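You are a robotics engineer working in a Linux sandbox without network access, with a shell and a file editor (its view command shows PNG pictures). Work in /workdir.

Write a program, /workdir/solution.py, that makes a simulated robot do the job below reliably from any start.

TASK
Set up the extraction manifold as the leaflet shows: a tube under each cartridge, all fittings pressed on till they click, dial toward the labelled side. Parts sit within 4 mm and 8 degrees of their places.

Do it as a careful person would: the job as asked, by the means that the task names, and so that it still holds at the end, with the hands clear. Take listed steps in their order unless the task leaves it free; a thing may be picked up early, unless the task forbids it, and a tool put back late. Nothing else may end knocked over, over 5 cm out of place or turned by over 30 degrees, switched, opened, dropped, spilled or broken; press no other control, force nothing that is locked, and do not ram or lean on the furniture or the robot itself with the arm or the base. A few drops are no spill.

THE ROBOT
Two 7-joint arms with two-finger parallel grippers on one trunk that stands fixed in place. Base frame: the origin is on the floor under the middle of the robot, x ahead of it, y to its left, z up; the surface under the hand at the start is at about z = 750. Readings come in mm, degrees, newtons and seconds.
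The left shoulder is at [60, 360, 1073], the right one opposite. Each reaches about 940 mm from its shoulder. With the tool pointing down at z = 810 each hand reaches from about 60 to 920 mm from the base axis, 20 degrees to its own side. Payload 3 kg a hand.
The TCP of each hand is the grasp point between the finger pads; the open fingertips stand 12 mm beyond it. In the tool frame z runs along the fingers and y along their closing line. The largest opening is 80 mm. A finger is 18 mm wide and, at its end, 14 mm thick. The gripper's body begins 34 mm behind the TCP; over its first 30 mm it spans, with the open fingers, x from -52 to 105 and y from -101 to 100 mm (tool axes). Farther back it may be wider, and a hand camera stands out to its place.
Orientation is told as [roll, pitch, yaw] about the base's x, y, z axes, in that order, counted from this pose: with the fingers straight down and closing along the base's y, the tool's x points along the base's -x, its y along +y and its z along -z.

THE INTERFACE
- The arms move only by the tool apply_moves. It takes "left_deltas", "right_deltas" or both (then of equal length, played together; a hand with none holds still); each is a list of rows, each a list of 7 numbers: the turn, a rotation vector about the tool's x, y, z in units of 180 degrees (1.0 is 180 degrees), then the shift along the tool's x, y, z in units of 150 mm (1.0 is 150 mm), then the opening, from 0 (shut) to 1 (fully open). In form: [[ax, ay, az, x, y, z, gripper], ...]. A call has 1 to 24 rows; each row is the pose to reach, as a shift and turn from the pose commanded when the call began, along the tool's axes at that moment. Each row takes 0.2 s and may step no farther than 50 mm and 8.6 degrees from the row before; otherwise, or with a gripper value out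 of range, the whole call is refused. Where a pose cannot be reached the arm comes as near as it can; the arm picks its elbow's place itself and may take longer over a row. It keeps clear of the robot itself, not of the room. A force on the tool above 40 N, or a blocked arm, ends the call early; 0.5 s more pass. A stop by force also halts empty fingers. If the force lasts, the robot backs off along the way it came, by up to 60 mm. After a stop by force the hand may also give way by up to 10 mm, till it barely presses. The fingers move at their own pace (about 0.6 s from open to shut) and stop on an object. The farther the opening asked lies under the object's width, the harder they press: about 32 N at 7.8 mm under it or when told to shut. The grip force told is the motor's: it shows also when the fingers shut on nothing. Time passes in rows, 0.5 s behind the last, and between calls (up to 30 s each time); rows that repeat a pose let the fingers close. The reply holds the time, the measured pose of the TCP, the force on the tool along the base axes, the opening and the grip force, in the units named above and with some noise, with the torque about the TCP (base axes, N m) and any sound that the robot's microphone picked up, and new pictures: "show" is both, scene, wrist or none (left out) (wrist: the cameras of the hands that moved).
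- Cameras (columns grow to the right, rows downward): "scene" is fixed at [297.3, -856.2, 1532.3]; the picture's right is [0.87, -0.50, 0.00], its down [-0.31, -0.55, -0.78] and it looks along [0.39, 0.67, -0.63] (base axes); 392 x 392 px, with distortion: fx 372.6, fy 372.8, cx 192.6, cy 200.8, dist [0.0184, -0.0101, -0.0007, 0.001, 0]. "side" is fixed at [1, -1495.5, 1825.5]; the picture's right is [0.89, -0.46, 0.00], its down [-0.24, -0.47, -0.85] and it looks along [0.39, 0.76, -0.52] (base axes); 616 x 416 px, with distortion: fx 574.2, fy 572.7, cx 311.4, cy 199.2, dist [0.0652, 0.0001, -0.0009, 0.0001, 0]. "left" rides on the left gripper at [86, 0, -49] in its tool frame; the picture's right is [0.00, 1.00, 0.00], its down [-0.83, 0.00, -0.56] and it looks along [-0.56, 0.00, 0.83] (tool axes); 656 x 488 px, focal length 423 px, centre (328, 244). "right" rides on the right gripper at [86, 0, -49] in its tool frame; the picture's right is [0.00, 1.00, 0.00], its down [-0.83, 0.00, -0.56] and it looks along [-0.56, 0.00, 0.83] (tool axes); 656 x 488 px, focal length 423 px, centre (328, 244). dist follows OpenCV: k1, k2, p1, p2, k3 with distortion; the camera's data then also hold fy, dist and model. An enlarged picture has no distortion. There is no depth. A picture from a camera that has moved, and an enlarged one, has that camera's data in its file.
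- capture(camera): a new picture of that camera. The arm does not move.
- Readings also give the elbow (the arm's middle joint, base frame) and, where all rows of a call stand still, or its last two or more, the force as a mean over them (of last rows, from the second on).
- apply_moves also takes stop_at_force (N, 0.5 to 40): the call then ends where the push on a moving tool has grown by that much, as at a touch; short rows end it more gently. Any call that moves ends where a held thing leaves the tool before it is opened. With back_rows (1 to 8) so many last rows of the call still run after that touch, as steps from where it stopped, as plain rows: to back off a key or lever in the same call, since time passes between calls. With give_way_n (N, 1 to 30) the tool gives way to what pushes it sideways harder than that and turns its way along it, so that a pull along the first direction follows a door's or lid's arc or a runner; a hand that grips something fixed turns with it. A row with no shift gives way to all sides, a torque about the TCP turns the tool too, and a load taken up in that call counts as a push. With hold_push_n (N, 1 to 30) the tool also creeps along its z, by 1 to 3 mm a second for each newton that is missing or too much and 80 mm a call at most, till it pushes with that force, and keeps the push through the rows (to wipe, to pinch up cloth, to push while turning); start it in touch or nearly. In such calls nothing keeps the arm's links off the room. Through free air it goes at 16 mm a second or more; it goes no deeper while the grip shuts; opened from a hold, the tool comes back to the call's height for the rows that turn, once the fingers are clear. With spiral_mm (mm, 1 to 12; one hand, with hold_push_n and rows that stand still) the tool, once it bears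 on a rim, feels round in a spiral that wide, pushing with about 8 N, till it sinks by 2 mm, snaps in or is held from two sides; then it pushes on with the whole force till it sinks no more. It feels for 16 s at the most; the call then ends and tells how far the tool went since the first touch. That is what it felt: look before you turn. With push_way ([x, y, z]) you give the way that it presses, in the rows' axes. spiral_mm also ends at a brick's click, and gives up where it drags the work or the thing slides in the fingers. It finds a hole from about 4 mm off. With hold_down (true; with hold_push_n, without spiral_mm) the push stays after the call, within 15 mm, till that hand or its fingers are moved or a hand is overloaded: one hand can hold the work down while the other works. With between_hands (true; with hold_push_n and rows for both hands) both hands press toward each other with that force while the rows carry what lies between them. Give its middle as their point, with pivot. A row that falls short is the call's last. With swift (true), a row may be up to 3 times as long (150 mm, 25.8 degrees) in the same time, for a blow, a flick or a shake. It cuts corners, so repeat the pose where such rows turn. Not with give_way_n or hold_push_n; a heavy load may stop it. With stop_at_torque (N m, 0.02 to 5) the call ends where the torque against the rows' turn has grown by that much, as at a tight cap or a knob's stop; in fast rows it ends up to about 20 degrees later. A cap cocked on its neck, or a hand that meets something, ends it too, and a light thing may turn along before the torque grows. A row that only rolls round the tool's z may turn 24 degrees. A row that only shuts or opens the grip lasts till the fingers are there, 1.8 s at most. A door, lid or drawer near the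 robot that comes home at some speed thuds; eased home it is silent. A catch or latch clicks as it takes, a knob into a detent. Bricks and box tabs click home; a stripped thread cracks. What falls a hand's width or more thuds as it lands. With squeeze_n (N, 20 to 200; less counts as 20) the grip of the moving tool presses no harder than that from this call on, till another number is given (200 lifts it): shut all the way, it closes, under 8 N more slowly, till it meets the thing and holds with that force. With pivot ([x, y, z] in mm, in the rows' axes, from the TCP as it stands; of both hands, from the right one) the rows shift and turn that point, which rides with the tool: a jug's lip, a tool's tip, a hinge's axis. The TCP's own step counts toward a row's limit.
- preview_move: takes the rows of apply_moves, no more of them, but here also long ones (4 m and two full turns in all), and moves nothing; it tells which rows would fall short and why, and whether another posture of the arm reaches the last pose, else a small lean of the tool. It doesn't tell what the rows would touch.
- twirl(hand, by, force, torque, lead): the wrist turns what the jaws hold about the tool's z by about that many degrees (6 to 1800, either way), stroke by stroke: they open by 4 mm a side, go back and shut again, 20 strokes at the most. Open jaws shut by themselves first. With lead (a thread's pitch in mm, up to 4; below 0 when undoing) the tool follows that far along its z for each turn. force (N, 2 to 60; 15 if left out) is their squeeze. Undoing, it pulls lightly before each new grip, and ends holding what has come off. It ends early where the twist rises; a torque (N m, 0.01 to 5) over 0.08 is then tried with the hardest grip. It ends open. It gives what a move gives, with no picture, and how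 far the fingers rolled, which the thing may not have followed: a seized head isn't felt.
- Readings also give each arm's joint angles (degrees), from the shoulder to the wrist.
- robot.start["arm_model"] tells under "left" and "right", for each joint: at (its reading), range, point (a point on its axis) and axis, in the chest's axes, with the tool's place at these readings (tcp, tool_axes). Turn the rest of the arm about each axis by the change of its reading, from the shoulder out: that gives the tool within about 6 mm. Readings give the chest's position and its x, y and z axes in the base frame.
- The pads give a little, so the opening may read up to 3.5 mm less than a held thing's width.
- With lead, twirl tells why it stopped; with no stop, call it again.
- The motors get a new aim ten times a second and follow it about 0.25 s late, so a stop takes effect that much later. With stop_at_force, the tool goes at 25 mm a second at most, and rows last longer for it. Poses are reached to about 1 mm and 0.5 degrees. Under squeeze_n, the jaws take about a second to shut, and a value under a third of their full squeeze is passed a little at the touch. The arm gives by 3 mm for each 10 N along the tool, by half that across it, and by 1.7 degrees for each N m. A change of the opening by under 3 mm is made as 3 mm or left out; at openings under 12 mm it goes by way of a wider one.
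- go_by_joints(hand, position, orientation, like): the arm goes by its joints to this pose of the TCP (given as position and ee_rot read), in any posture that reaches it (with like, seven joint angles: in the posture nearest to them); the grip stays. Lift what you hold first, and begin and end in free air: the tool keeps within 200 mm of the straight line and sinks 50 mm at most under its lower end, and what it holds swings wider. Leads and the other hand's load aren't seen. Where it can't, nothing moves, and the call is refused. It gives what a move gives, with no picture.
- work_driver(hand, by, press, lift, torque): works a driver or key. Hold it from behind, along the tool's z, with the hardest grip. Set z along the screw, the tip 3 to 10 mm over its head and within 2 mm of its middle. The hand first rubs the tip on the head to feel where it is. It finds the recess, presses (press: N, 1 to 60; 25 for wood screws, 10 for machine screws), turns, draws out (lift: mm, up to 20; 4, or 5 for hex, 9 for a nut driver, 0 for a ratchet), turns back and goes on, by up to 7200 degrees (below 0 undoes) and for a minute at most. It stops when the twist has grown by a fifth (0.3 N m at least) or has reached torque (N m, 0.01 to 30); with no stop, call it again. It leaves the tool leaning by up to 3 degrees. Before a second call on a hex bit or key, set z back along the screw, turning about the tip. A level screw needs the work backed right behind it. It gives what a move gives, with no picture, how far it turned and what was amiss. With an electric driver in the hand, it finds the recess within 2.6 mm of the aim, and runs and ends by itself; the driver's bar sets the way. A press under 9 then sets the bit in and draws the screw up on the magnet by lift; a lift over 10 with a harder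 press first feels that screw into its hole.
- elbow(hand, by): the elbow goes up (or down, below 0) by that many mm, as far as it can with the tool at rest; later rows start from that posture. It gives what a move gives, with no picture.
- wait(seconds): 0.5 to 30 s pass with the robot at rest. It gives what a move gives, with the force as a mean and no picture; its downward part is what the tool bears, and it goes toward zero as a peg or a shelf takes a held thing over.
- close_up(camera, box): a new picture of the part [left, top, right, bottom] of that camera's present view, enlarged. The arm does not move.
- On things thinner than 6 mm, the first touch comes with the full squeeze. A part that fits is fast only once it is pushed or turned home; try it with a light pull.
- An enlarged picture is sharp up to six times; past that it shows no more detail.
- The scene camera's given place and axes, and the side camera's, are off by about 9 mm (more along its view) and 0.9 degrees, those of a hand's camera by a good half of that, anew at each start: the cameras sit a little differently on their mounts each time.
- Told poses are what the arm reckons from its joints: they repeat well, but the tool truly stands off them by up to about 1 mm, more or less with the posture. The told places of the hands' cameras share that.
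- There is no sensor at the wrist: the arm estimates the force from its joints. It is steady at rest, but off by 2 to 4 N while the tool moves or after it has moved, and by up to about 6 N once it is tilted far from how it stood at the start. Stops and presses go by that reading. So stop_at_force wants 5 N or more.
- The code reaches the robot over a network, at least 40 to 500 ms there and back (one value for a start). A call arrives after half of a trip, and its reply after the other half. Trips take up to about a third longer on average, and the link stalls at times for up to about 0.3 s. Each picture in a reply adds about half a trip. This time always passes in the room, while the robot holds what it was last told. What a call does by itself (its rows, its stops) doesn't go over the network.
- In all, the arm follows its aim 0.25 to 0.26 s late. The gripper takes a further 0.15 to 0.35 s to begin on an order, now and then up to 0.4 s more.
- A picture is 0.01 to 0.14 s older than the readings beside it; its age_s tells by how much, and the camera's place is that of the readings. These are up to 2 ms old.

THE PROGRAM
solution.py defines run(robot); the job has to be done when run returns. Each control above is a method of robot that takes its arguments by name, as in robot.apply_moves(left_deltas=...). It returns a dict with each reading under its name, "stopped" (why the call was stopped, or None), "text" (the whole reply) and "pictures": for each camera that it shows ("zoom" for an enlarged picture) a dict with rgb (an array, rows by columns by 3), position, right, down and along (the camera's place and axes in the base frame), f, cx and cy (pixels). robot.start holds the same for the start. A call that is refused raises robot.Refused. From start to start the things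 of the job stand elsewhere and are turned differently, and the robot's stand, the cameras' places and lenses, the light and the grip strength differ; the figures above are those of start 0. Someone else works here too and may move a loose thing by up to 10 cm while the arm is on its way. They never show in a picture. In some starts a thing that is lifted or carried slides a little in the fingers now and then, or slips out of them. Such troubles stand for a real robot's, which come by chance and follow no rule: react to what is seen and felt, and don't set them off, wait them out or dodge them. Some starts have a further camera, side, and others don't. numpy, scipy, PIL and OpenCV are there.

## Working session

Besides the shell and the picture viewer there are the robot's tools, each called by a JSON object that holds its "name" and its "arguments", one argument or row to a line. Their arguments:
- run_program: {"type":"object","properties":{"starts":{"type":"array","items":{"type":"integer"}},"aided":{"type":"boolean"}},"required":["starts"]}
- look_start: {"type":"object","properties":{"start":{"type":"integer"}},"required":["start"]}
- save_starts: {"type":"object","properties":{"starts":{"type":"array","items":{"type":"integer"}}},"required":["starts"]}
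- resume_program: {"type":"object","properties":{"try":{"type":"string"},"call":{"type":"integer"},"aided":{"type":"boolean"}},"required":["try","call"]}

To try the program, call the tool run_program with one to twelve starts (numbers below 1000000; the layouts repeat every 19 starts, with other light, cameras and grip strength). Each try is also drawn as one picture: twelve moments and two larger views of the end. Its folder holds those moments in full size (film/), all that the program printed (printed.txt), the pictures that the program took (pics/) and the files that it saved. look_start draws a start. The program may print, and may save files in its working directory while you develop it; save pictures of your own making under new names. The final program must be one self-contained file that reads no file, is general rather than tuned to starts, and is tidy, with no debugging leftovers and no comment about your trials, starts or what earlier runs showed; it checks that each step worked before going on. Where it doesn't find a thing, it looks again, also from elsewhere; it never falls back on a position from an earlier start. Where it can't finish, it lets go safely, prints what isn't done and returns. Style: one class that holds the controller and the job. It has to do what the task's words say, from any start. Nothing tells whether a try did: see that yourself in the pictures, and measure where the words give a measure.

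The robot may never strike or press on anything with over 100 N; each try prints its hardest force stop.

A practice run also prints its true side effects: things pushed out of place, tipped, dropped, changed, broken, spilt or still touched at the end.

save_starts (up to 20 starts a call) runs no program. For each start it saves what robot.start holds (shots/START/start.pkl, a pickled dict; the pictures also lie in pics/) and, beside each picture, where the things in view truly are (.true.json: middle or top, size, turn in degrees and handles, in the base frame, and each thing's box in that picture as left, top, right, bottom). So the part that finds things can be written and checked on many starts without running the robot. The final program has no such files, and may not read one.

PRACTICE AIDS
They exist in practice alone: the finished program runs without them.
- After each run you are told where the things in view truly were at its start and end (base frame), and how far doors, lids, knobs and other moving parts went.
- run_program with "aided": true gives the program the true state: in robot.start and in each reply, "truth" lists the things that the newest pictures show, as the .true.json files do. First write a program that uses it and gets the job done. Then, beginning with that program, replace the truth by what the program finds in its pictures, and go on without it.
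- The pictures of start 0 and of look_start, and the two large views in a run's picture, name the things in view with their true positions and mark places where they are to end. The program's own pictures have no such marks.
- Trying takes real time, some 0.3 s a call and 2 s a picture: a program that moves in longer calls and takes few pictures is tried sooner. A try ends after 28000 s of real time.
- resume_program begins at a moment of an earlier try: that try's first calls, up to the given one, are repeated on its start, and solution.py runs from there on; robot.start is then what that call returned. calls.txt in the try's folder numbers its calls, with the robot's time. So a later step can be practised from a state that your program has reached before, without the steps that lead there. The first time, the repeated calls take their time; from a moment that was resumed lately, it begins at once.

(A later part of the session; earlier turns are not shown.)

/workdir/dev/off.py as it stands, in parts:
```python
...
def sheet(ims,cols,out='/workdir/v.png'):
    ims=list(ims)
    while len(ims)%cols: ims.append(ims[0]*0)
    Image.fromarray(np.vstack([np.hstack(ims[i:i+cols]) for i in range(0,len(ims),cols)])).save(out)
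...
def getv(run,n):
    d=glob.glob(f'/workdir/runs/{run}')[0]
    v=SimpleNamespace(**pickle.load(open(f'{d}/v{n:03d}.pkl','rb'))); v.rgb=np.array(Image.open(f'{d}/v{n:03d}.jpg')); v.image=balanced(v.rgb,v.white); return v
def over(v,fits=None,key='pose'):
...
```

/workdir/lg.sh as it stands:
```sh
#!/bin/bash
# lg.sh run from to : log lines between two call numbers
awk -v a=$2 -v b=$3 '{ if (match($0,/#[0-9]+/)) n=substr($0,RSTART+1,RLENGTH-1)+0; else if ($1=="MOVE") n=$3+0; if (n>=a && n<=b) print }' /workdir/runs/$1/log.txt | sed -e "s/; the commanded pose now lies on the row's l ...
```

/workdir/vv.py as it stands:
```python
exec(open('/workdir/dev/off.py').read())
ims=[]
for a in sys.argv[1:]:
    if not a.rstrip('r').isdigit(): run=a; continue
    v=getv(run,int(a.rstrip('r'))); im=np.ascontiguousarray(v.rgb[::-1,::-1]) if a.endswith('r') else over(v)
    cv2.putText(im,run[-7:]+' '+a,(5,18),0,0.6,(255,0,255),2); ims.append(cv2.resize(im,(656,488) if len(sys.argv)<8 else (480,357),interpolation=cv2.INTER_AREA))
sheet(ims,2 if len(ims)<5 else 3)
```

View /workdir/v.png

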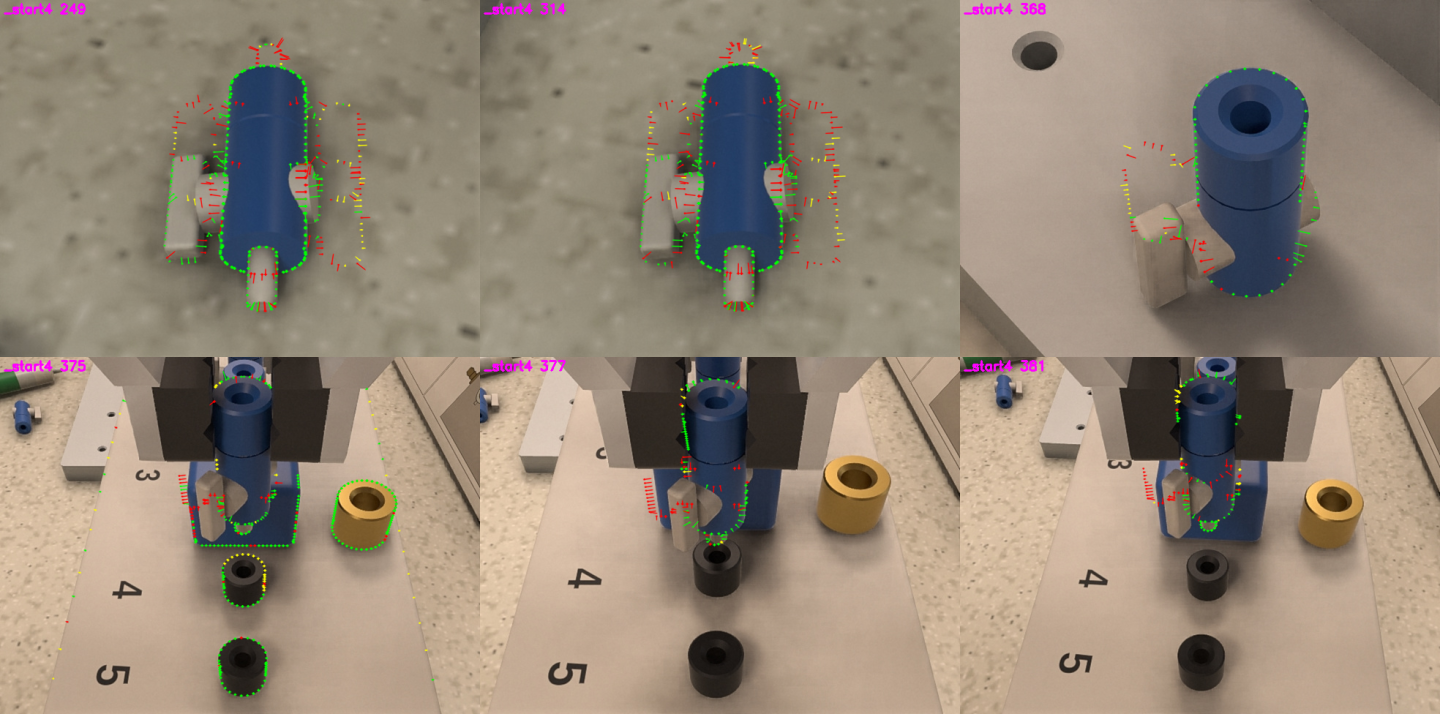

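```bash
cd /workdir && ./lg.sh 017_start4 266 293; echo; ./lg.sh 017_start4 346 364
```

```text
 #266 t490 r n9 sw p[ 330.5 -520.1 1100.2] F[-0.8 -0.4 -1.3] o80.0 g0 
 found {'tube': 5, 'cartridge': 5, 'stopcock': 5, 'plug': 1, 'gauge': 1, 'rack': 1, 'tank': 1, 'lid': 1, 'carrier': 1}
MOVE call 266 t490 step 10: stopcock 5 left 108/-0>-102/0 to rack [ -84.8 -111.9 6. ] cost 2.1 
 #267 t494 l n2 sw p[ 550.2 61.1 1068.3] F[-0.7 -0.4 -0.2] o21.8 g0 
 #268 t502 l go_by n0 p[418.3 -84.9 847.6] F[-0.2 0.4 -0.2] o21.8 g0 
 #269 t503 l n1 p[417.5 -84.6 823.1] F[-0.5 -0.3 0.6] o21.8 g0 
 fit v270 stopcock 0.70 d[-0.1 -1. -0.2] r[-0.4 -0.1 -0.1]
 fit v270 stopcock 0.80 d[-0.1 -1.1 -0.2] r[-0.4 -0.1 -0.1]
 fit v270 stopcock 0.51 d[-0.2 -1.1 0.1] r[-0.3 -0.1 -0.1]
 fit v270 stopcock 0.48 d[-0.2 -1.1 0.1] r[-0.3 -0.1 -0.2]
MOVE call 270 t503 step 10: stopcock 5 left 107/-0>-102/-0 to rack [ -84.9 -111.9 6. ] cost 2.6 
 #271 t507 l n5 sw p[417.7 -87.3 822.5] F[-0.2 0.1 0.5] o21.8 g0 
 fit v272 stopcock 0.74 d[-0.3 0.3 -0. ] r[-0.1 -0. 0. ]
 fit v272 stopcock 0.72 d[-0.3 0.3 -0.1] r[-0.1 -0. 0.1]
 fit v272 stopcock 0.54 d[-0.2 0.3 0.1] r[-0.3 -0.1 0. ]
 fit v272 stopcock 0.53 d[-0.3 0.3 0.1] r[-0.3 -0. -0. ]
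 #273 t510 l n3 p[417.6 -85.4 788.1] F[0.5 0.2 0.6] o21.8 g0 
 #274 t512 l n5 {F10} p[418.2 -85.9 766.3] F[0.5 2.8 6.8] o21.8 g1 
 #275 t513 l n1 p[418.4 -86.9 767. ] F[-0.2 1. 7.5] o10.6 g31 
 #276 t518 l n22 sw p[382.9 -96.6 779.9] F[ 0.1 0.3 -0.3] o10.6 g31 
 fit v277 stopcock 0.00 d[0. 0. 0.] r[-0. -0. 0.]
 fit v277 stopcock 0.56 d[-1.2 -5.4 1.8] r[-5. 1.2 0.4]
MOVE call 277 t518 step 10: stopcock 5 left -103/-1>-134/65 to rack [0. 0. 5.] cost 0.4 
 #278 t521 l n5 sw p[383.2 -96.3 889.9] F[ 0.4 0.3 -0.3] o10.6 g31 
 #279 t524 l go_by n0 p[455.6 -22.7 889.5] F[0.7 1.8 1. ] o10.6 g32 
 #280 t525 l n2 p[456. -22.5 835.8] F[1.4 1.9 2. ] o10.6 g30 
 fit v281 stopcock 0.51 d[ 0. 0. -0.1] r[-0.6 -0.1 0.3]
 fit v281 stopcock 0.61 d[-1.8 -1.8 -3.6] r[-1.6 1.3 0.2]
MOVE call 281 t525 step 10: stopcock 5 left -133/65>-134/67 to rack [0. 0. 5.] cost 0.3 
 #282 t529 l n8 sw p[455.6 -23.9 840. ] F[1.2 1.4 2.5] o10.6 g31 
 fit v283 stopcock 0.58 d[0. 0. 0.] r[-0. -0. 0.]
 fit v283 stopcock 0.60 d[-1.8 -2. 1.8] r[ 0.2 -0.2 -0. ]
 fit v283 rack 0.56 d[0.5 0.3 0. ] r[ 0. -0. -0.]
 #284 t532 l n5 p[455.5 -23.9 800.1] F[0.8 0.8 1.6] o10.6 g31 
 fit v285 stopcock 0.58 d[-0. 0. 0.2] r[ 0.4 -0.2 -0.1]
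 fit v285 stopcock 0.59 d[-1.9 -1.9 1.7] r[ 0.6 -0.2 -0.1]
 fit v285 rack 0.65 d[ 0.4 0.3 -0.1] r[-0. 0. 0.]
 #286 t534 l n3 {F8} p[455.3 -23.9 796.6] F[1.1 0.5 1.5] o10.6 g31 stopped in row 3: FORCE 
 #287 t552 l n4 {'hold_push_n': 8, 'spiral_mm': 4} p[459.9 -23.8 791.5] F[ 1.7 6.5 10.9] o10.6 g31 {'the left tool went since the first touch': [4.2, 0.2, -4.6]}
 #288 t553 l n1 p[458.1 -25.5 792.1] F[1. 1.8 1.9] o10.6 g31 
 #289 t554 l n2 {F8} p[458.4 -25.3 792. ] F[1.2 1.7 3. ] o10.6 g31 stopped in row 2: FORCE 
 #290 t556 l n1 p[458.4 -25.5 792.2] F[1.1 1.1 2.8] o21.4 g0 
 #291 t557 l n4 p[457.8 -25.3 836.5] F[0.7 1.4 0.7] o21.4 g0 
 fit v292 stopcock 0.24 d[-1. 1.2 0. ] r[ 0.7 0.5 15.7]
TROUBLE step 10 call 292 the stopcock is not where it should be
 #293 t560 l n5 sw p[457.7 -25.4 916.8] F[0.4 1.5 0.6] o21.4 g0 

MOVE call 346 t659 step 10: stopcock 5 right 92/50>92/-40 to rack [ 0. 42. 5.] cost 1.8 
 #347 t664 l n16 sw p[ 328.8 479.7 1099.7] F[-0.1 0.6 0.2] o22.4 g0 
 #348 t669 r n15 sw p[375. -49.4 803.5] F[ 0.9 -3.5 1.5] o21.8 g0 
 fit v349 stopcock 0.78 d[-0.1 -0.1 0. ] r[0. 0. 0.]
 fit v349 stopcock 0.70 d[-0.1 -0.1 -0. ] r[ 0.1 -0. 0. ]
 fit v349 stopcock 0.58 d[-0. -0.1 0.1] r[ 0.1 0. -0.1]
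 fit v349 stopcock 0.57 d[-0.1 -0.1 0.1] r[ 0.2 -0. 0. ]
 #350 t671 r n3 p[375.2 -75.7 781.5] F[ 0.5 -2.7 1.6] o21.8 g0 
 #351 t673 r n5 {F10} p[375. -95. 766.] F[ 0.4 -3.6 1.7] o21.8 g0 
 #352 t674 r n1 p[375. -94.9 766. ] F[ 0.5 -3.6 1.3] o10.9 g31 
 #353 t676 r n4 sw p[374.9 -95. 851. ] F[-0.4 -3.9 0.6] o10.9 g31 
 #354 t680 r go_by n0 p[462.3 16.1 851.5] F[-0.7 0.2 -2.4] o10.9 g31 
 #355 t682 r n1 p[461.7 16.5 842.8] F[-1.3 -0.5 -2.3] o10.9 g31 
 fit v356 stopcock 0.77 d[-0.2 0. 0.2] r[ 0.2 0.3 -0.3]
 fit v356 rack 0.33 d[-1. -0.5 -0.2] r[-0. 0. 0.]
 #357 t684 r n5 p[461.8 14.6 801.6] F[-0.4 -1.2 -2.4] o10.9 g31 
 fit v358 stopcock 0.75 d[-0.5 -0.2 0.1] r[-0.2 0.7 -0.5]
 fit v358 rack 0.37 d[-1.6 -1. -0.1] r[ 0. 0. -0.]
 #359 t686 r n3 {F8} p[461.3 16.3 798.9] F[ 0.4 -1.3 -2. ] o10.9 g30 stopped in row 3: FORCE 
 #360 t692 r n4 {'hold_push_n': 8, 'spiral_mm': 4} p[458.5 12.3 791. ] F[ 1. 0.4 -1.6] o10.9 g31 stopped in row 4: it sank and bears again, or is held from two sides {'th
 #361 t693 r n1 {F8} p[458.5 12.4 791. ] F[ 0.6 0.4 -1.6] o10.9 g31 stopped in row 1: FORCE 
 #362 t694 r n1 p[458.5 12.5 790.9] F[ 0.7 0.6 -2.2] o21.8 g0 
 #363 t696 r n4 p[459.2 12.3 836. ] F[-0.9 -0.3 -2.7] o21.8 g0 
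 fit v364 stopcock 0.56 d[-3.3 -1.3 -0.1] r[ -0. 0. -27.8]
MOVE call 364 t696 step 10: stopcock 5 right 47/0>90/0 to lid [ 0. -25. 20.] cost 0.2 
```

```bash
cd /workdir && export OMP_NUM_THREADS=1 OPENBLAS_NUM_THREADS=1; python vv.py 017_start4 276 280 283 285 292 363
```

```text
Traceback (most recent call last):
  File "/workdir/vv.py", line 5, in <module>
    v=getv(run,int(a.rstrip('r'))); im=np.ascontiguousarray(v.rgb[::-1,::-1]) if a.endswith('r') else over(v)
  File "<string>", line 47, in getv
FileNotFoundError: [Errno 2] No such file or directory: '/workdir/runs/017_start4/v276.pkl'
```

```bash
cd /workdir && export OMP_NUM_THREADS=1 OPENBLAS_NUM_THREADS=1; python vv.py 017_start4 277 281 285 292 358 364
```

```text
(no output)
```

View /workdir/v.png

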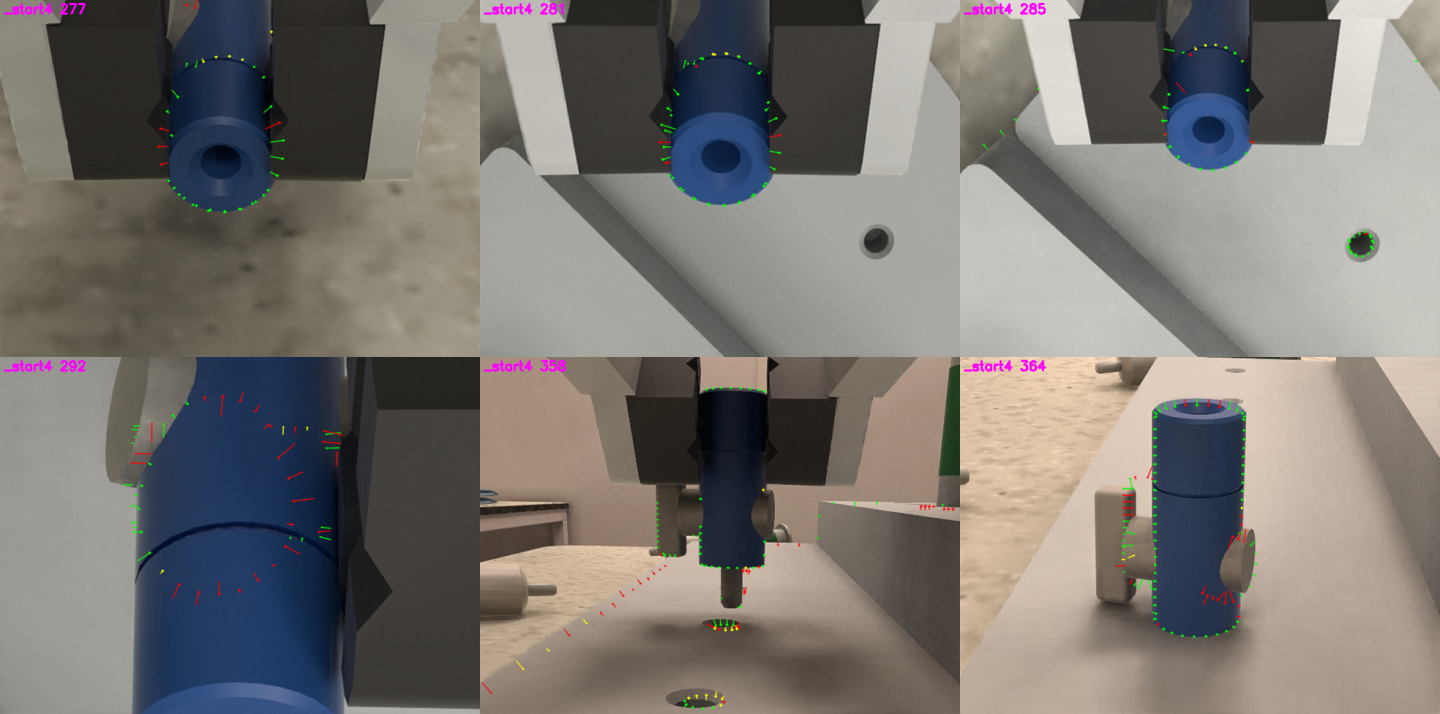

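```bash
cd /workdir && ./lg.sh 017_start1 0 560 | grep -E "MOVE|found|TROUBLE|spiral" | cut -c1-140; ./lg.sh 017_start1 333 351;  ./lg.sh 017_start1 368 374
```

```text
 found {'tube': 5, 'cartridge': 5, 'stopcock': 5, 'plug': 1, 'gauge': 1, 'rack': 1, 'tank': 1, 'lid': 1, 'carrier': 1}
MOVE call 16 t28 step 0: stopcock 2 right -13/-20>137/-20 to rack [-64.7 61.4 6. ] cost 3.5 
MOVE call 30 t51 step 0: tube 5 right 45/-25>-75/-25 to rack [135.2 -41. 2.5] cost 20.5 [-43.4 -11.6 0. ]
MOVE call 47 t82 step 0: tube 5 right -0/16>-75/-25 to rack [103.5 -54.5 2.5] cost 15.3 [-40.6 -10.9 0. ]
MOVE call 55 t98 step 0: tube 5 right -0/16>-75/-25 to rack [ 75.1 -67.5 2.5] cost 9.3 [-40.6 -10.9 0. ]
MOVE call 63 t115 step 0: tube 5 right 0/16>45/-25 to rack [134.3 210. 4. ] cost 2.7 
MOVE call 72 t129 step 0: stopcock 5 right 100/40>100/40 to rack [-83.8 -67.9 6. ] cost 3.5 
MOVE call 79 t142 step 0: stopcock 5 right 99/40>99/53 to rack [-83.9 -67.9 6. ] cost 2.0 
MOVE call 85 t151 step 0: tank right 90/0>90/0 to rack [ 97.6 -197.2 0. ] cost 0.1 
MOVE call 96 t169 step 0: carrier right 6/0>-0/-0 to tank [0. 0. 8.] cost 0.1 
MOVE call 111 t197 step 1: tube 1 right 75/-0>90/0 to carrier [ 0. 81. 4.] cost 1.0 
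MOVE call 124 t218 step 2: tube 2 right 45/-8>90/-8 to carrier [ 0. 53. 4.] cost 1.1 
MOVE call 137 t240 step 3: tube 3 right 60/-16>90/-16 to carrier [ 0. 25. 4.] cost 1.4 
MOVE call 151 t262 step 4: tube 4 right 60/-25>90/-25 to carrier [ 0. -25. 4.] cost 1.8 
MOVE call 165 t285 step 5: tube 5 right 30/-25>90/-25 to carrier [ 0. -53. 4.] cost 1.9 
MOVE call 179 t310 step 6: lid right 6/-0>0/-0 to tank [ 0. 0. 113.] cost 0.1 
MOVE call 194 t335 step 7: stopcock 5 right -81/50>-2/-40 to rack [0. 0. 5.] cost 1.0 
TROUBLE step 7 call 205 no stopcock can be reached
 found {'tube': 5, 'cartridge': 5, 'stopcock': 5, 'plug': 1, 'gauge': 1, 'rack': 1, 'tank': 1, 'lid': 1, 'carrier': 1}
MOVE call 228 t397 step 7: stopcock 4 left -132/50>-28/-40 to rack [0. 0. 5.] cost 0.9 
MOVE call 246 t427 step 7: stopcock 4 right -11/-0>120/0 to lid [ 0. 81. 20.] cost 0.4 
MOVE call 262 t460 step 8: stopcock 3 right 106/52>17/-37 to rack [0. 0. 5.] cost 1.7 
MOVE call 280 t486 step 8: stopcock 3 right -5/-0>90/0 to lid [ 0. 53. 20.] cost 0.2 
MOVE call 293 t510 step 9: stopcock 5 right -11/-0>109/-0 to rack [-72.6 -21.2 6. ] cost 1.3 
MOVE call 306 t533 step 9: stopcock 5 right 110/50>47/-40 to rack [ 0. 42. 5.] cost 1.2 
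MOVE call 324 t557 step 9: stopcock 5 right 33/-0>90/0 to lid [ 0. 25. 20.] cost 0.1 
MOVE call 339 t582 step 10: stopcock 2 right 105/-0>45/0 to rack [-64.2 15.9 6. ] cost 1.5 
MOVE call 346 t596 step 10: stopcock 2 right 45/0>45/1 to rack [-64.4 16.1 6. ] cost 1.3 
TROUBLE step 10 call 350 the stopcock does not go in
 found {'tube': 5, 'cartridge': 5, 'stopcock': 5, 'plug': 1, 'gauge': 1, 'rack': 1, 'tank': 1, 'lid': 1, 'carrier': 1}
MOVE call 369 t641 step 10: stopcock 1 right 1/0>61/0 to rack [-69.2 64.6 6. ] cost 1.5 
TROUBLE step 10 call 374 the hand met something on its way to the stopcock
 found {'tube': 5, 'cartridge': 5, 'stopcock': 5, 'plug': 1, 'gauge': 1, 'rack': 1, 'tank': 1, 'lid': 1, 'carrier': 1}
MOVE call 390 t677 step 10: stopcock 2 right 1/20>31/20 to rack [-60.7 11.4 6. ] cost 1.5 
MOVE call 402 t698 step 10: stopcock 2 left -149/50>-28/-40 to rack [0. 0. 5.] cost 1.0 
MOVE call 420 t727 step 10: stopcock 2 right -3/-0>135/0 to lid [ 0. -25. 20.] cost 0.5 
MOVE call 434 t757 step 11: stopcock 1 left -11/0>-71/-0 to rack [-72.6 -21.2 6. ] cost 1.6 
MOVE call 444 t777 step 11: stopcock 1 left -71/0>-142/65r5 to rack [0. 0. 5.] cost 0.5 
MOVE call 450 t786 step 11: stopcock 1 left -143/66r5>-141/67r7 to rack [0. 0. 5.] cost 0.4 
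 #456 t811 l n4 {'hold_push_n': 8, 'spiral_mm': 4} p[ 650.6 -119.2 790.6] F[ 0.1 -4.8 3.3] o10.3 g40 {'the left tool went since the first to
TROUBLE step 11 call 461 the stopcock is not where it should be
 found {'tube': 5, 'cartridge': 4, 'stopcock': 4, 'plug': 1, 'gauge': 0, 'rack': 1, 'tank': 1, 'lid': 1, 'carrier': 1}
TROUBLE step 11 call 479 no stopcock is to be seen
 found {'tube': 5, 'cartridge': 4, 'stopcock': 5, 'plug': 1, 'gauge': 0, 'rack': 1, 'tank': 1, 'lid': 1, 'carrier': 1}
MOVE call 493 t876 step 11: stopcock 1 right -24/50>43/-41 to rack [ 0. 42. 5.] cost 2.1 
 #505 t908 r n4 {'hold_push_n': 8, 'spiral_mm': 4} p[649.2 -81.1 789.4] F[0.1 2.2 2.1] o10.6 g40 stopped in row 4: it sank and bears again, 
MOVE call 510 t914 step 11: stopcock 1 right 78/0>-75/-0 to lid [ 0. -53. 20.] cost 0.3 
MOVE call 525 t940 step 12: plug 1 right -97/52>30/-38 to rack [0. 0. 5.] cost 1.9 
 #540 t981 r n4 {'hold_push_n': 8, 'spiral_mm': 4} p[ 654.1 -121.9 790. ] F[1.9 4.3 8.5] o10.6 g40 {'the right tool went since the first tou
TROUBLE step 12 call 542 the plug does not go in
 #334 t574 r n2 p[ 760.1 -286.7 932.6] F[0.4 1.4 0.3] o11.0 g40 
 fit v335 stopcock 0.68 d[ 0. -0. 0.4] r[-0. 0. -0.3]
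 fit v335 lid 0.87 d[0.7 0.3 0.2] r[ 0. -0. 0.1]
 #336 t580 r n24 {F24} p[ 760.3 -286.7 920.8] F[0.1 1.9 2.7] o11.0 g40 stopped in row 24: FORCE {'heard': 'snap'}
 #337 t581 r n1 p[ 759.9 -286.8 920.3] F[-0.2 2. 0.8] o22.0 g0 
 #338 t582 r n4 p[ 759.6 -287. 965.6] F[ 0.1 1.3 -1.3] o22.0 g0 
 fit v339 stopcock 0.79 d[-0.1 0.1 0.1] r[-0.2 -0.9 -0.4]
MOVE call 339 t582 step 10: stopcock 2 right 105/-0>45/0 to rack [-64.2 15.9 6. ] cost 1.5 
 #340 t589 r n13 sw p[599.1 68.1 822.7] F[0.1 1.9 1.4] o22.0 g0 
 fit v341 stopcock 0.81 d[ 0.5 -1.4 -0.1] r[-0.2 -0.1 -0.3]
 fit v341 stopcock 0.69 d[ 0.6 -1.3 -0.1] r[-0.2 -0.1 -0.3]
 fit v341 stopcock 0.50 d[ 0.4 -1.4 0. ] r[-0.1 -0. -0.2]
 fit v341 stopcock 0.55 d[ 0.3 -1.4 0.1] r[-0.1 0. -0.3]
 #342 t590 r n3 p[600.5 66.1 787.6] F[-1. 1.7 0.2] o22.0 g0 
 #343 t592 r n5 {F10} p[600.9 67. 765.6] F[-0.6 2.4 5.2] o22.2 g0 
 #344 t594 r n1 p[601.5 66.8 766.6] F[-0.6 2.2 8.4] o10.3 g40 
 #345 t596 r n9 sw p[ 575.6 -121.7 781. ] F[-0.9 2.7 1.2] o10.3 g40 
 fit v346 stopcock 0.56 d[0.3 0.3 2.5] r[ 3.3 -3.2 -0.4]
 fit v346 stopcock 0.72 d[-0.4 0. -6.6] r[-9.7 9.6 0.6]
MOVE call 346 t596 step 10: stopcock 2 right 45/0>45/1 to rack [-64.4 16.1 6. ] cost 1.3 
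 #347 t600 r n6 sw p[ 579.1 -117.3 779.1] F[-0.9 3.2 1.3] o10.3 g40 
 fit v348 stopcock 0.56 d[ 0.3 -0.2 0.5] r[ 0.1 -0.1 -0.5]
 fit v348 stopcock 0.71 d[ 6. 6.1 -22.1] r[-32.8 32.6 0.3]
 #349 t603 r n4 {F8} p[ 580.3 -117.3 766.9] F[2. 1.6 0.4] o10.3 g40 stopped in row 4: FORCE 
 #350 t604 r n1 p[ 579.4 -115.8 775.5] F[ 0.2 2.6 -0.5] o10.3 g40 
TROUBLE step 10 call 350 the stopcock does not go in
 #351 t605 r n1 p[ 579.3 -115.9 775.2] F[ 0.1 2.6 -0.5] o10.3 g40 
 #369 t641 l n17 sw p[ 331.7 481.1 1100.7] F[ 0.9 0.7 -1.1] o80.1 g0 
 found {'tube': 5, 'cartridge': 5, 'stopcock': 5, 'plug': 1, 'gauge': 1, 'rack': 1, 'tank': 1, 'lid': 1, 'carrier': 1}
MOVE call 369 t641 step 10: stopcock 1 right 1/0>61/0 to rack [-69.2 64.6 6. ] cost 1.5 
 #370 t647 r n13 sw p[ 577.9 -412.9 822.7] F[0.3 2.5 0.7] o22.4 g0 
 fit v371 stopcock 0.81 d[-0.3 -0.4 -0.1] r[-0.1 0.4 0. ]
 fit v371 stopcock 0.72 d[-0.3 -0.4 -0.1] r[-0. 0.3 -0. ]
 fit v371 stopcock 0.54 d[-0.3 -0.4 0.1] r[-0. 0.2 0.1]
 fit v371 stopcock 0.57 d[-0.3 -0.4 0.1] r[-0. 0.3 0.1]
 #372 t648 r n3 p[ 577.7 -414.3 788.3] F[-0.7 3. -0.4] o22.4 g0 
 #373 t651 r n5 {F10} p[ 577.9 -414.1 766.2] F[0.8 2. 0.7] o22.4 g0 stopped in row 5: FORCE 
 #374 t652 r n3 p[ 577.2 -413.4 823.1] F[ 0.4 2.2 -1.1] o22.4 g0 
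TROUBLE step 10 call 374 the hand met something on its way to the stopcock
```

```bash
cd /workdir && ./lg.sh 017_start1 194 215;  ./lg.sh 017_start5 0 560 | grep -E "MOVE|found|TROUBLE|spiral" | cut -c1-140 | tail -n +9
```

```text
MOVE call 194 t335 step 7: stopcock 5 right -81/50>-2/-40 to rack [0. 0. 5.] cost 1.0 
 #195 t338 r n2 sw p[ 759.6 -312.6 948.1] F[0.6 2.6 0.2] o21.8 g0 
 #196 t340 r go_by n0 p[ 587.1 -259.4 904.4] F[-0.7 0.5 1.8] o21.8 g0 
 #197 t341 r n4 p[ 586.8 -259.9 803.5] F[-0.2 2. 2.5] o21.8 g0 
 fit v198 stopcock 0.72 d[ 0.1 0.1 -0. ] r[-0.1 0. -0. ]
 fit v198 stopcock 0.70 d[ 0. 0.1 -0.1] r[-0.1 0. 0.1]
 fit v198 stopcock 0.61 d[0. 0.2 0.1] r[-0.2 -0. -0. ]
 fit v198 stopcock 0.51 d[0. 0.1 0. ] r[-0.1 -0. -0.1]
 #199 t343 r n3 p[ 582.8 -233.5 781.5] F[-1.9 0.6 1.8] o21.8 g0 
 #200 t345 r n5 {F10} p[ 579.6 -213.9 764.9] F[-1.6 2. 2.2] o21.8 g0 
 #201 t347 r n1 p[ 580. -214.3 765.5] F[-2.2 2.2 1.7] o10.3 g40 
 #202 t349 r n7 sw p[ 579.5 -214.5 950.9] F[-3.4 1.1 2.4] o10.3 g40 
 #203 t352 r go_by n0 p[ 652.7 -114.6 950.5] F[ 1.7 3. -0.8] o10.3 g40 
 #204 t354 r n4 p[ 652.6 -114.5 842.2] F[0.9 2.4 0. ] o10.3 g40 
 fit v205 stopcock 0.53 d[ 0.9 0.7 -2.6] r[ 1.3 1.2 -1.3]
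 fit v205 stopcock 0.63 d[-8.3 1.2 4.1] r[ 1.9 6.9 -1.8]
TROUBLE step 7 call 205 no stopcock can be reached
 #206 t357 r n1 p[ 652.4 -114.3 842.3] F[1.2 2.2 0.2] o10.3 g41 
 #207 t358 r n3 sw p[ 652.2 -114.8 857.3] F[ 0.7 2.7 -1.9] o10.3 g40 
 #208 t361 r go_by n0 p[ 576.5 -415.3 874. ] F[0. 3.2 0.6] o10.3 g40 
 #209 t362 r n1 p[ 576.3 -415.3 874.2] F[0.4 2.5 0. ] o10.3 g40 
 #210 t367 r n21 {F6} p[ 576.9 -414.4 783.3] F[-0.8 2. 2.4] o10.3 g40 stopped in row 17: FORCE 
 #211 t369 r n1 p[ 577.1 -414.4 783.5] F[-0.7 2. 2.2] o21.3 g0 
 #212 t370 r n4 p[ 576.8 -414.5 829.2] F[ 0.5 2.1 -0.6] o21.3 g0 
 #213 t374 r n13 sw p[ 329.6 -520.6 1099.8] F[0.5 2.2 1.4] o21.3 g0 
 #214 t376 l n6 sw p[ 456.9 182.3 1130.3] F[ 0.7 1.4 -2.7] o80.1 g0 
MOVE call 116 t176 step 6: lid right -5/0>-4/0 to tank [ 0. 0. 113.] cost 0.4 
MOVE call 134 t204 step 7: stopcock 2 left 78/45>17/-45 to rack [0. 0. 5.] cost 2.8 
 #154 t245 l n4 {'hold_push_n': 8, 'spiral_mm': 4} p[504. 81.2 789.9] F[-3.3 -0.3 7.9] o10.6 g34 {'the left tool went since the first touch'
MOVE call 160 t249 step 7: stopcock 2 left -173/0>-79/-0 to lid [ 0. 81. 20.] cost 0.2 
MOVE call 175 t273 step 8: stopcock 5 right -180/50>13/-40 to rack [0. 0. 5.] cost 2.0 
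MOVE call 180 t284 step 8: stopcock 5 right -179/50>17/-40 to rack [0. 0. 5.] cost 1.7 
MOVE call 197 t303 step 8: stopcock 5 right 1/-0>86/0 to lid [ 0. 53. 20.] cost 0.2 
MOVE call 212 t326 step 9: stopcock 4 right 104/-0>-16/1 to rack [-58.4 -96.1 6. ] cost 2.0 
MOVE call 223 t342 step 9: stopcock 4 right 165/50>17/-40 to rack [0. 0. 5.] cost 1.4 
MOVE call 240 t366 step 9: stopcock 4 right 11/-0>101/0 to lid [ 0. 25. 20.] cost 0.2 
MOVE call 255 t388 step 10: stopcock 1 right 73/20>-47/20 to rack [-64.7 73.6 6. ] cost 2.8 
MOVE call 264 t402 step 10: stopcock 1 right -47/19>146/64r8 to rack [0. 0. 5.] cost 0.7 
TROUBLE step 10 call 274 the stopcock is not where it should be
 found {'tube': 5, 'cartridge': 5, 'stopcock': 5, 'plug': 1, 'gauge': 1, 'rack': 1, 'tank': 1, 'lid': 1, 'carrier': 1}
MOVE call 290 t439 step 10: stopcock 1 right 167/-0>11/-0 to lid [ 0. -25. 20.] cost 0.3 
TROUBLE step 10 call 294 the stopcock is not where it should be
 found {'tube': 5, 'cartridge': 5, 'stopcock': 4, 'plug': 1, 'gauge': 1, 'rack': 1, 'tank': 1, 'lid': 1, 'carrier': 1}
MOVE call 310 t470 step 10: stopcock 1 right 4/-0>124/-0 to rack [-67.4 71.5 6. ] cost 1.5 
MOVE call 317 t486 step 10: stopcock 1 right 124/-1>124/-5 to rack [-67. 71.7 6. ] cost 1.3 
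MOVE call 325 t496 step 10: stopcock 1 right 126/50>17/-41 to rack [0. 0. 5.] cost 1.1 
MOVE call 340 t516 step 10: stopcock 1 right 9/-0>101/-0 to lid [ 0. -25. 20.] cost 0.2 
TROUBLE step 11 call 355 no stopcock is to be seen
 found {'tube': 5, 'cartridge': 5, 'stopcock': 5, 'plug': 1, 'gauge': 1, 'rack': 1, 'tank': 1, 'lid': 1, 'carrier': 1}
MOVE call 369 t564 step 11: stopcock 3 right 1/0>121/-0 to rack [-68.5 70.8 6. ] cost 1.5 
MOVE call 371 t570 step 11: stopcock 3 right -179/50>13/-40 to rack [0. 0. 5.] cost 3.2 
MOVE call 375 t578 step 11: stopcock 3 right 1/-0>121/-0 to rack [-68.5 70.8 6. ] cost 1.4 
MOVE call 379 t588 step 11: stopcock 3 right -179/50>13/-40 to rack [0. 0. 5.] cost 3.2 
MOVE call 383 t596 step 11: stopcock 3 right 1/-0>121/-0 to rack [-68.5 70.8 6. ] cost 1.4 
TROUBLE step 11 call 392 the stopcock was missed
 found {'tube': 5, 'cartridge': 5, 'stopcock': 4, 'plug': 1, 'gauge': 1, 'rack': 1, 'tank': 1, 'lid': 1, 'carrier': 1}
TROUBLE step 11 call 406 no stopcock is to be seen
 found {'tube': 5, 'cartridge': 5, 'stopcock': 4, 'plug': 1, 'gauge': 1, 'rack': 1, 'tank': 1, 'lid': 1, 'carrier': 1}
TROUBLE step 11 call 424 no stopcock is to be seen
```

```bash
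cd /workdir && export OMP_NUM_THREADS=1 OPENBLAS_NUM_THREADS=1; ./lg.sh 017_start5 134 160; python vv.py 017_start1 198 205 017_start5 150 152 371 375
```

```text
MOVE call 134 t204 step 7: stopcock 2 left 78/45>17/-45 to rack [0. 0. 5.] cost 2.8 
 #135 t208 r n14 sw p[ 330.6 -520.2 1099.3] F[ 0.9 -1.7 -1. ] o28.6 g0 
 #136 t209 l n2 sw p[ 330.3 478.6 1102.1] F[ 1. -1.6 0.1] o21.9 g0 
 #137 t211 l go_by n0 p[412. 241.4 808.1] F[ 1.1 -0.9 0.6] o21.9 g0 
 #138 t212 l n1 p[411.9 241.3 808.3] F[ 0.7 -1.2 1.5] o21.9 g0 
 fit v139 stopcock 0.78 d[-0.5 0.9 -0. ] r[ 0. -0.1 -0.2]
 fit v139 stopcock 0.68 d[-0.5 1. -0. ] r[ 0. -0. -0.2]
 fit v139 stopcock 0.53 d[-0.3 0.9 0. ] r[ 0. -0. -0.3]
 fit v139 stopcock 0.57 d[-0.3 1. 0. ] r[ 0.1 -0. -0.2]
 #140 t213 l n3 p[405.9 218.2 783.4] F[-0.7 -1.1 1.2] o21.9 g0 
 #141 t215 l n5 {F10} p[402.3 200.9 765.9] F[ 1.8 -1. 1.2] o21.9 g0 
 #142 t216 l n1 p[402.3 200.9 765.8] F[ 1.4 -1.1 1.1] o10.9 g34 
 #143 t218 l n5 sw p[402.7 201.5 875.1] F[ 0.2 -1. -1.1] o11.0 g34 
 #145 t220 l go_by n0 p[483.6 155.1 818.7] F[-1.7 -0.8 -0.1] o10.9 g34 
 #147 t221 l go_by n0 p[494.2 133.4 828.8] F[-0.1 0. -1.8] o10.9 g33 
 #148 t223 l go_by n0 p[477.5 97.1 875.5] F[-0.7 0.1 0. ] o10.7 g34 
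 #149 t224 l n2 p[502.5 79.5 842.3] F[-1.2 1.5 0.1] o10.7 g34 
 fit v150 stopcock 0.70 d[ 0. -0.2 -0.2] r[-0.5 0.2 0.4]
 fit v150 rack 0.44 d[0.8 0.3 0.1] r[ 0. -0. -0.]
 #151 t225 l n5 p[503.3 81.7 802.8] F[-0.9 0.3 0.6] o10.7 g34 
 fit v152 stopcock 0.72 d[ 0.1 0.1 -0.1] r[ 0.1 0.2 -0.1]
 fit v152 rack 0.46 d[0.8 0.3 0.2] r[ 0. -0. 0.]
 #153 t227 l n3 {F8} p[503.7 81.2 798.2] F[-0.4 0.8 -0.5] o10.6 g35 stopped in row 3: FORCE 
 #154 t245 l n4 {'hold_push_n': 8, 'spiral_mm': 4} p[504. 81.2 789.9] F[-3.3 -0.3 7.9] o10.6 g34 {'the left tool went since the first touch': [0.6, 0.1, -1.2]}
 #155 t245 l n1 p[504.2 81.5 790. ] F[-1.2 0.4 1. ] o10.6 g34 
 #156 t246 l n1 {F8} p[504. 81.4 790. ] F[-1.7 0.7 6.2] o10.6 g34 
 #157 t247 l n1 p[504. 81.5 790. ] F[-1.3 0.4 1.6] o10.6 g35 
 #158 t248 l n1 p[504.6 80.7 790.1] F[-1.2 0.8 0.7] o21.4 g0 
 #159 t249 l n4 p[504.4 81.1 835.2] F[-0.5 -0.8 -0.5] o21.4 g0 
 fit v160 stopcock 0.78 d[3. 0.8 1. ] r[ 0. -0.3 -8.4]
MOVE call 160 t249 step 7: stopcock 2 left -173/0>-79/-0 to lid [ 0. 81. 20.] cost 0.2 
```

View /workdir/v.png

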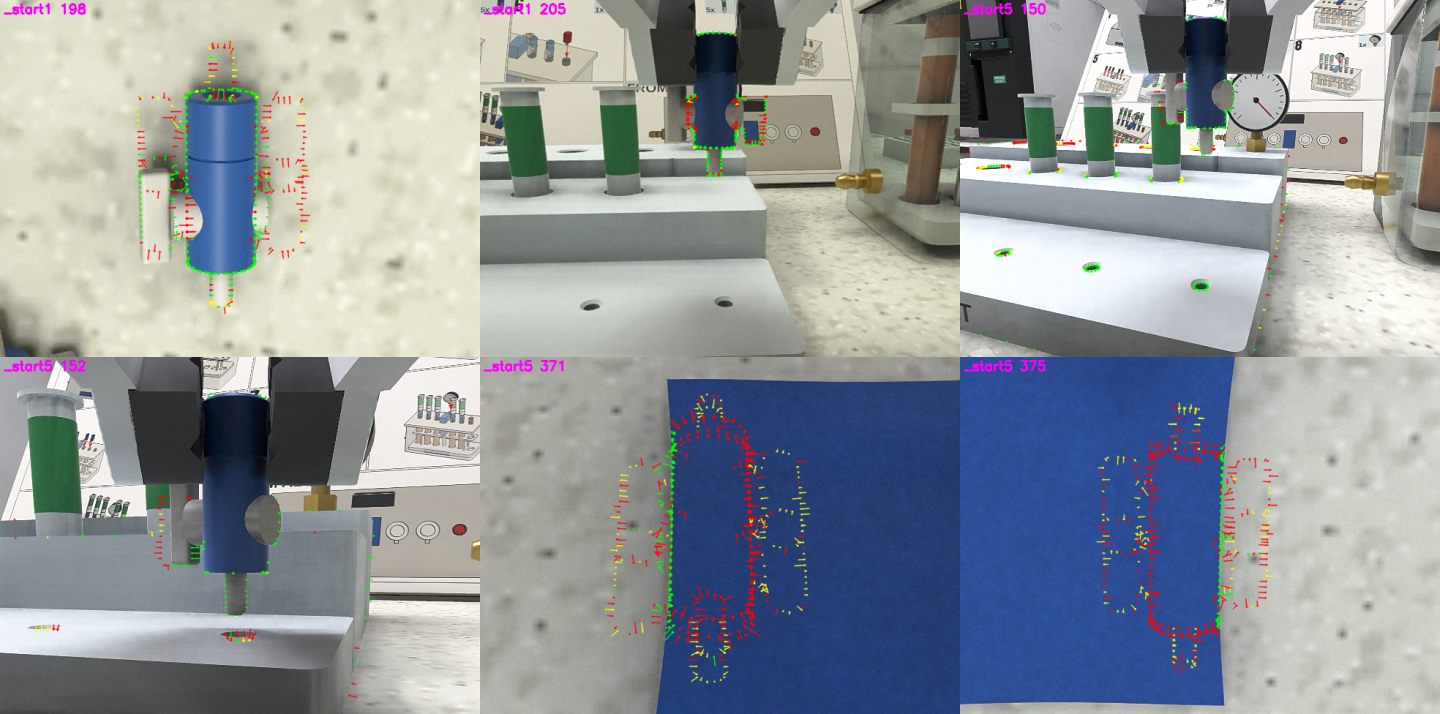

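```bash
cd /workdir && export OMP_NUM_THREADS=1 OPENBLAS_NUM_THREADS=1; cat > t50.py <<'E'
exec(open('/workdir/dev/off.py').read())
v=getv('017_start1',198)
ims=[over(v,[f]) for f in v.fits[:2]]+[np.ascontiguousarray(v.rgb[::-1,::-1])]
v=getv('017_start4',249); ims.append(np.ascontiguousarray(v.rgb[::-1,::-1]))
sheet(ims,2)
E
python t50.py; ls runs/*/v*.pkl | wc -l; du -sh runs
```

```text
921
1.6G	runs
```

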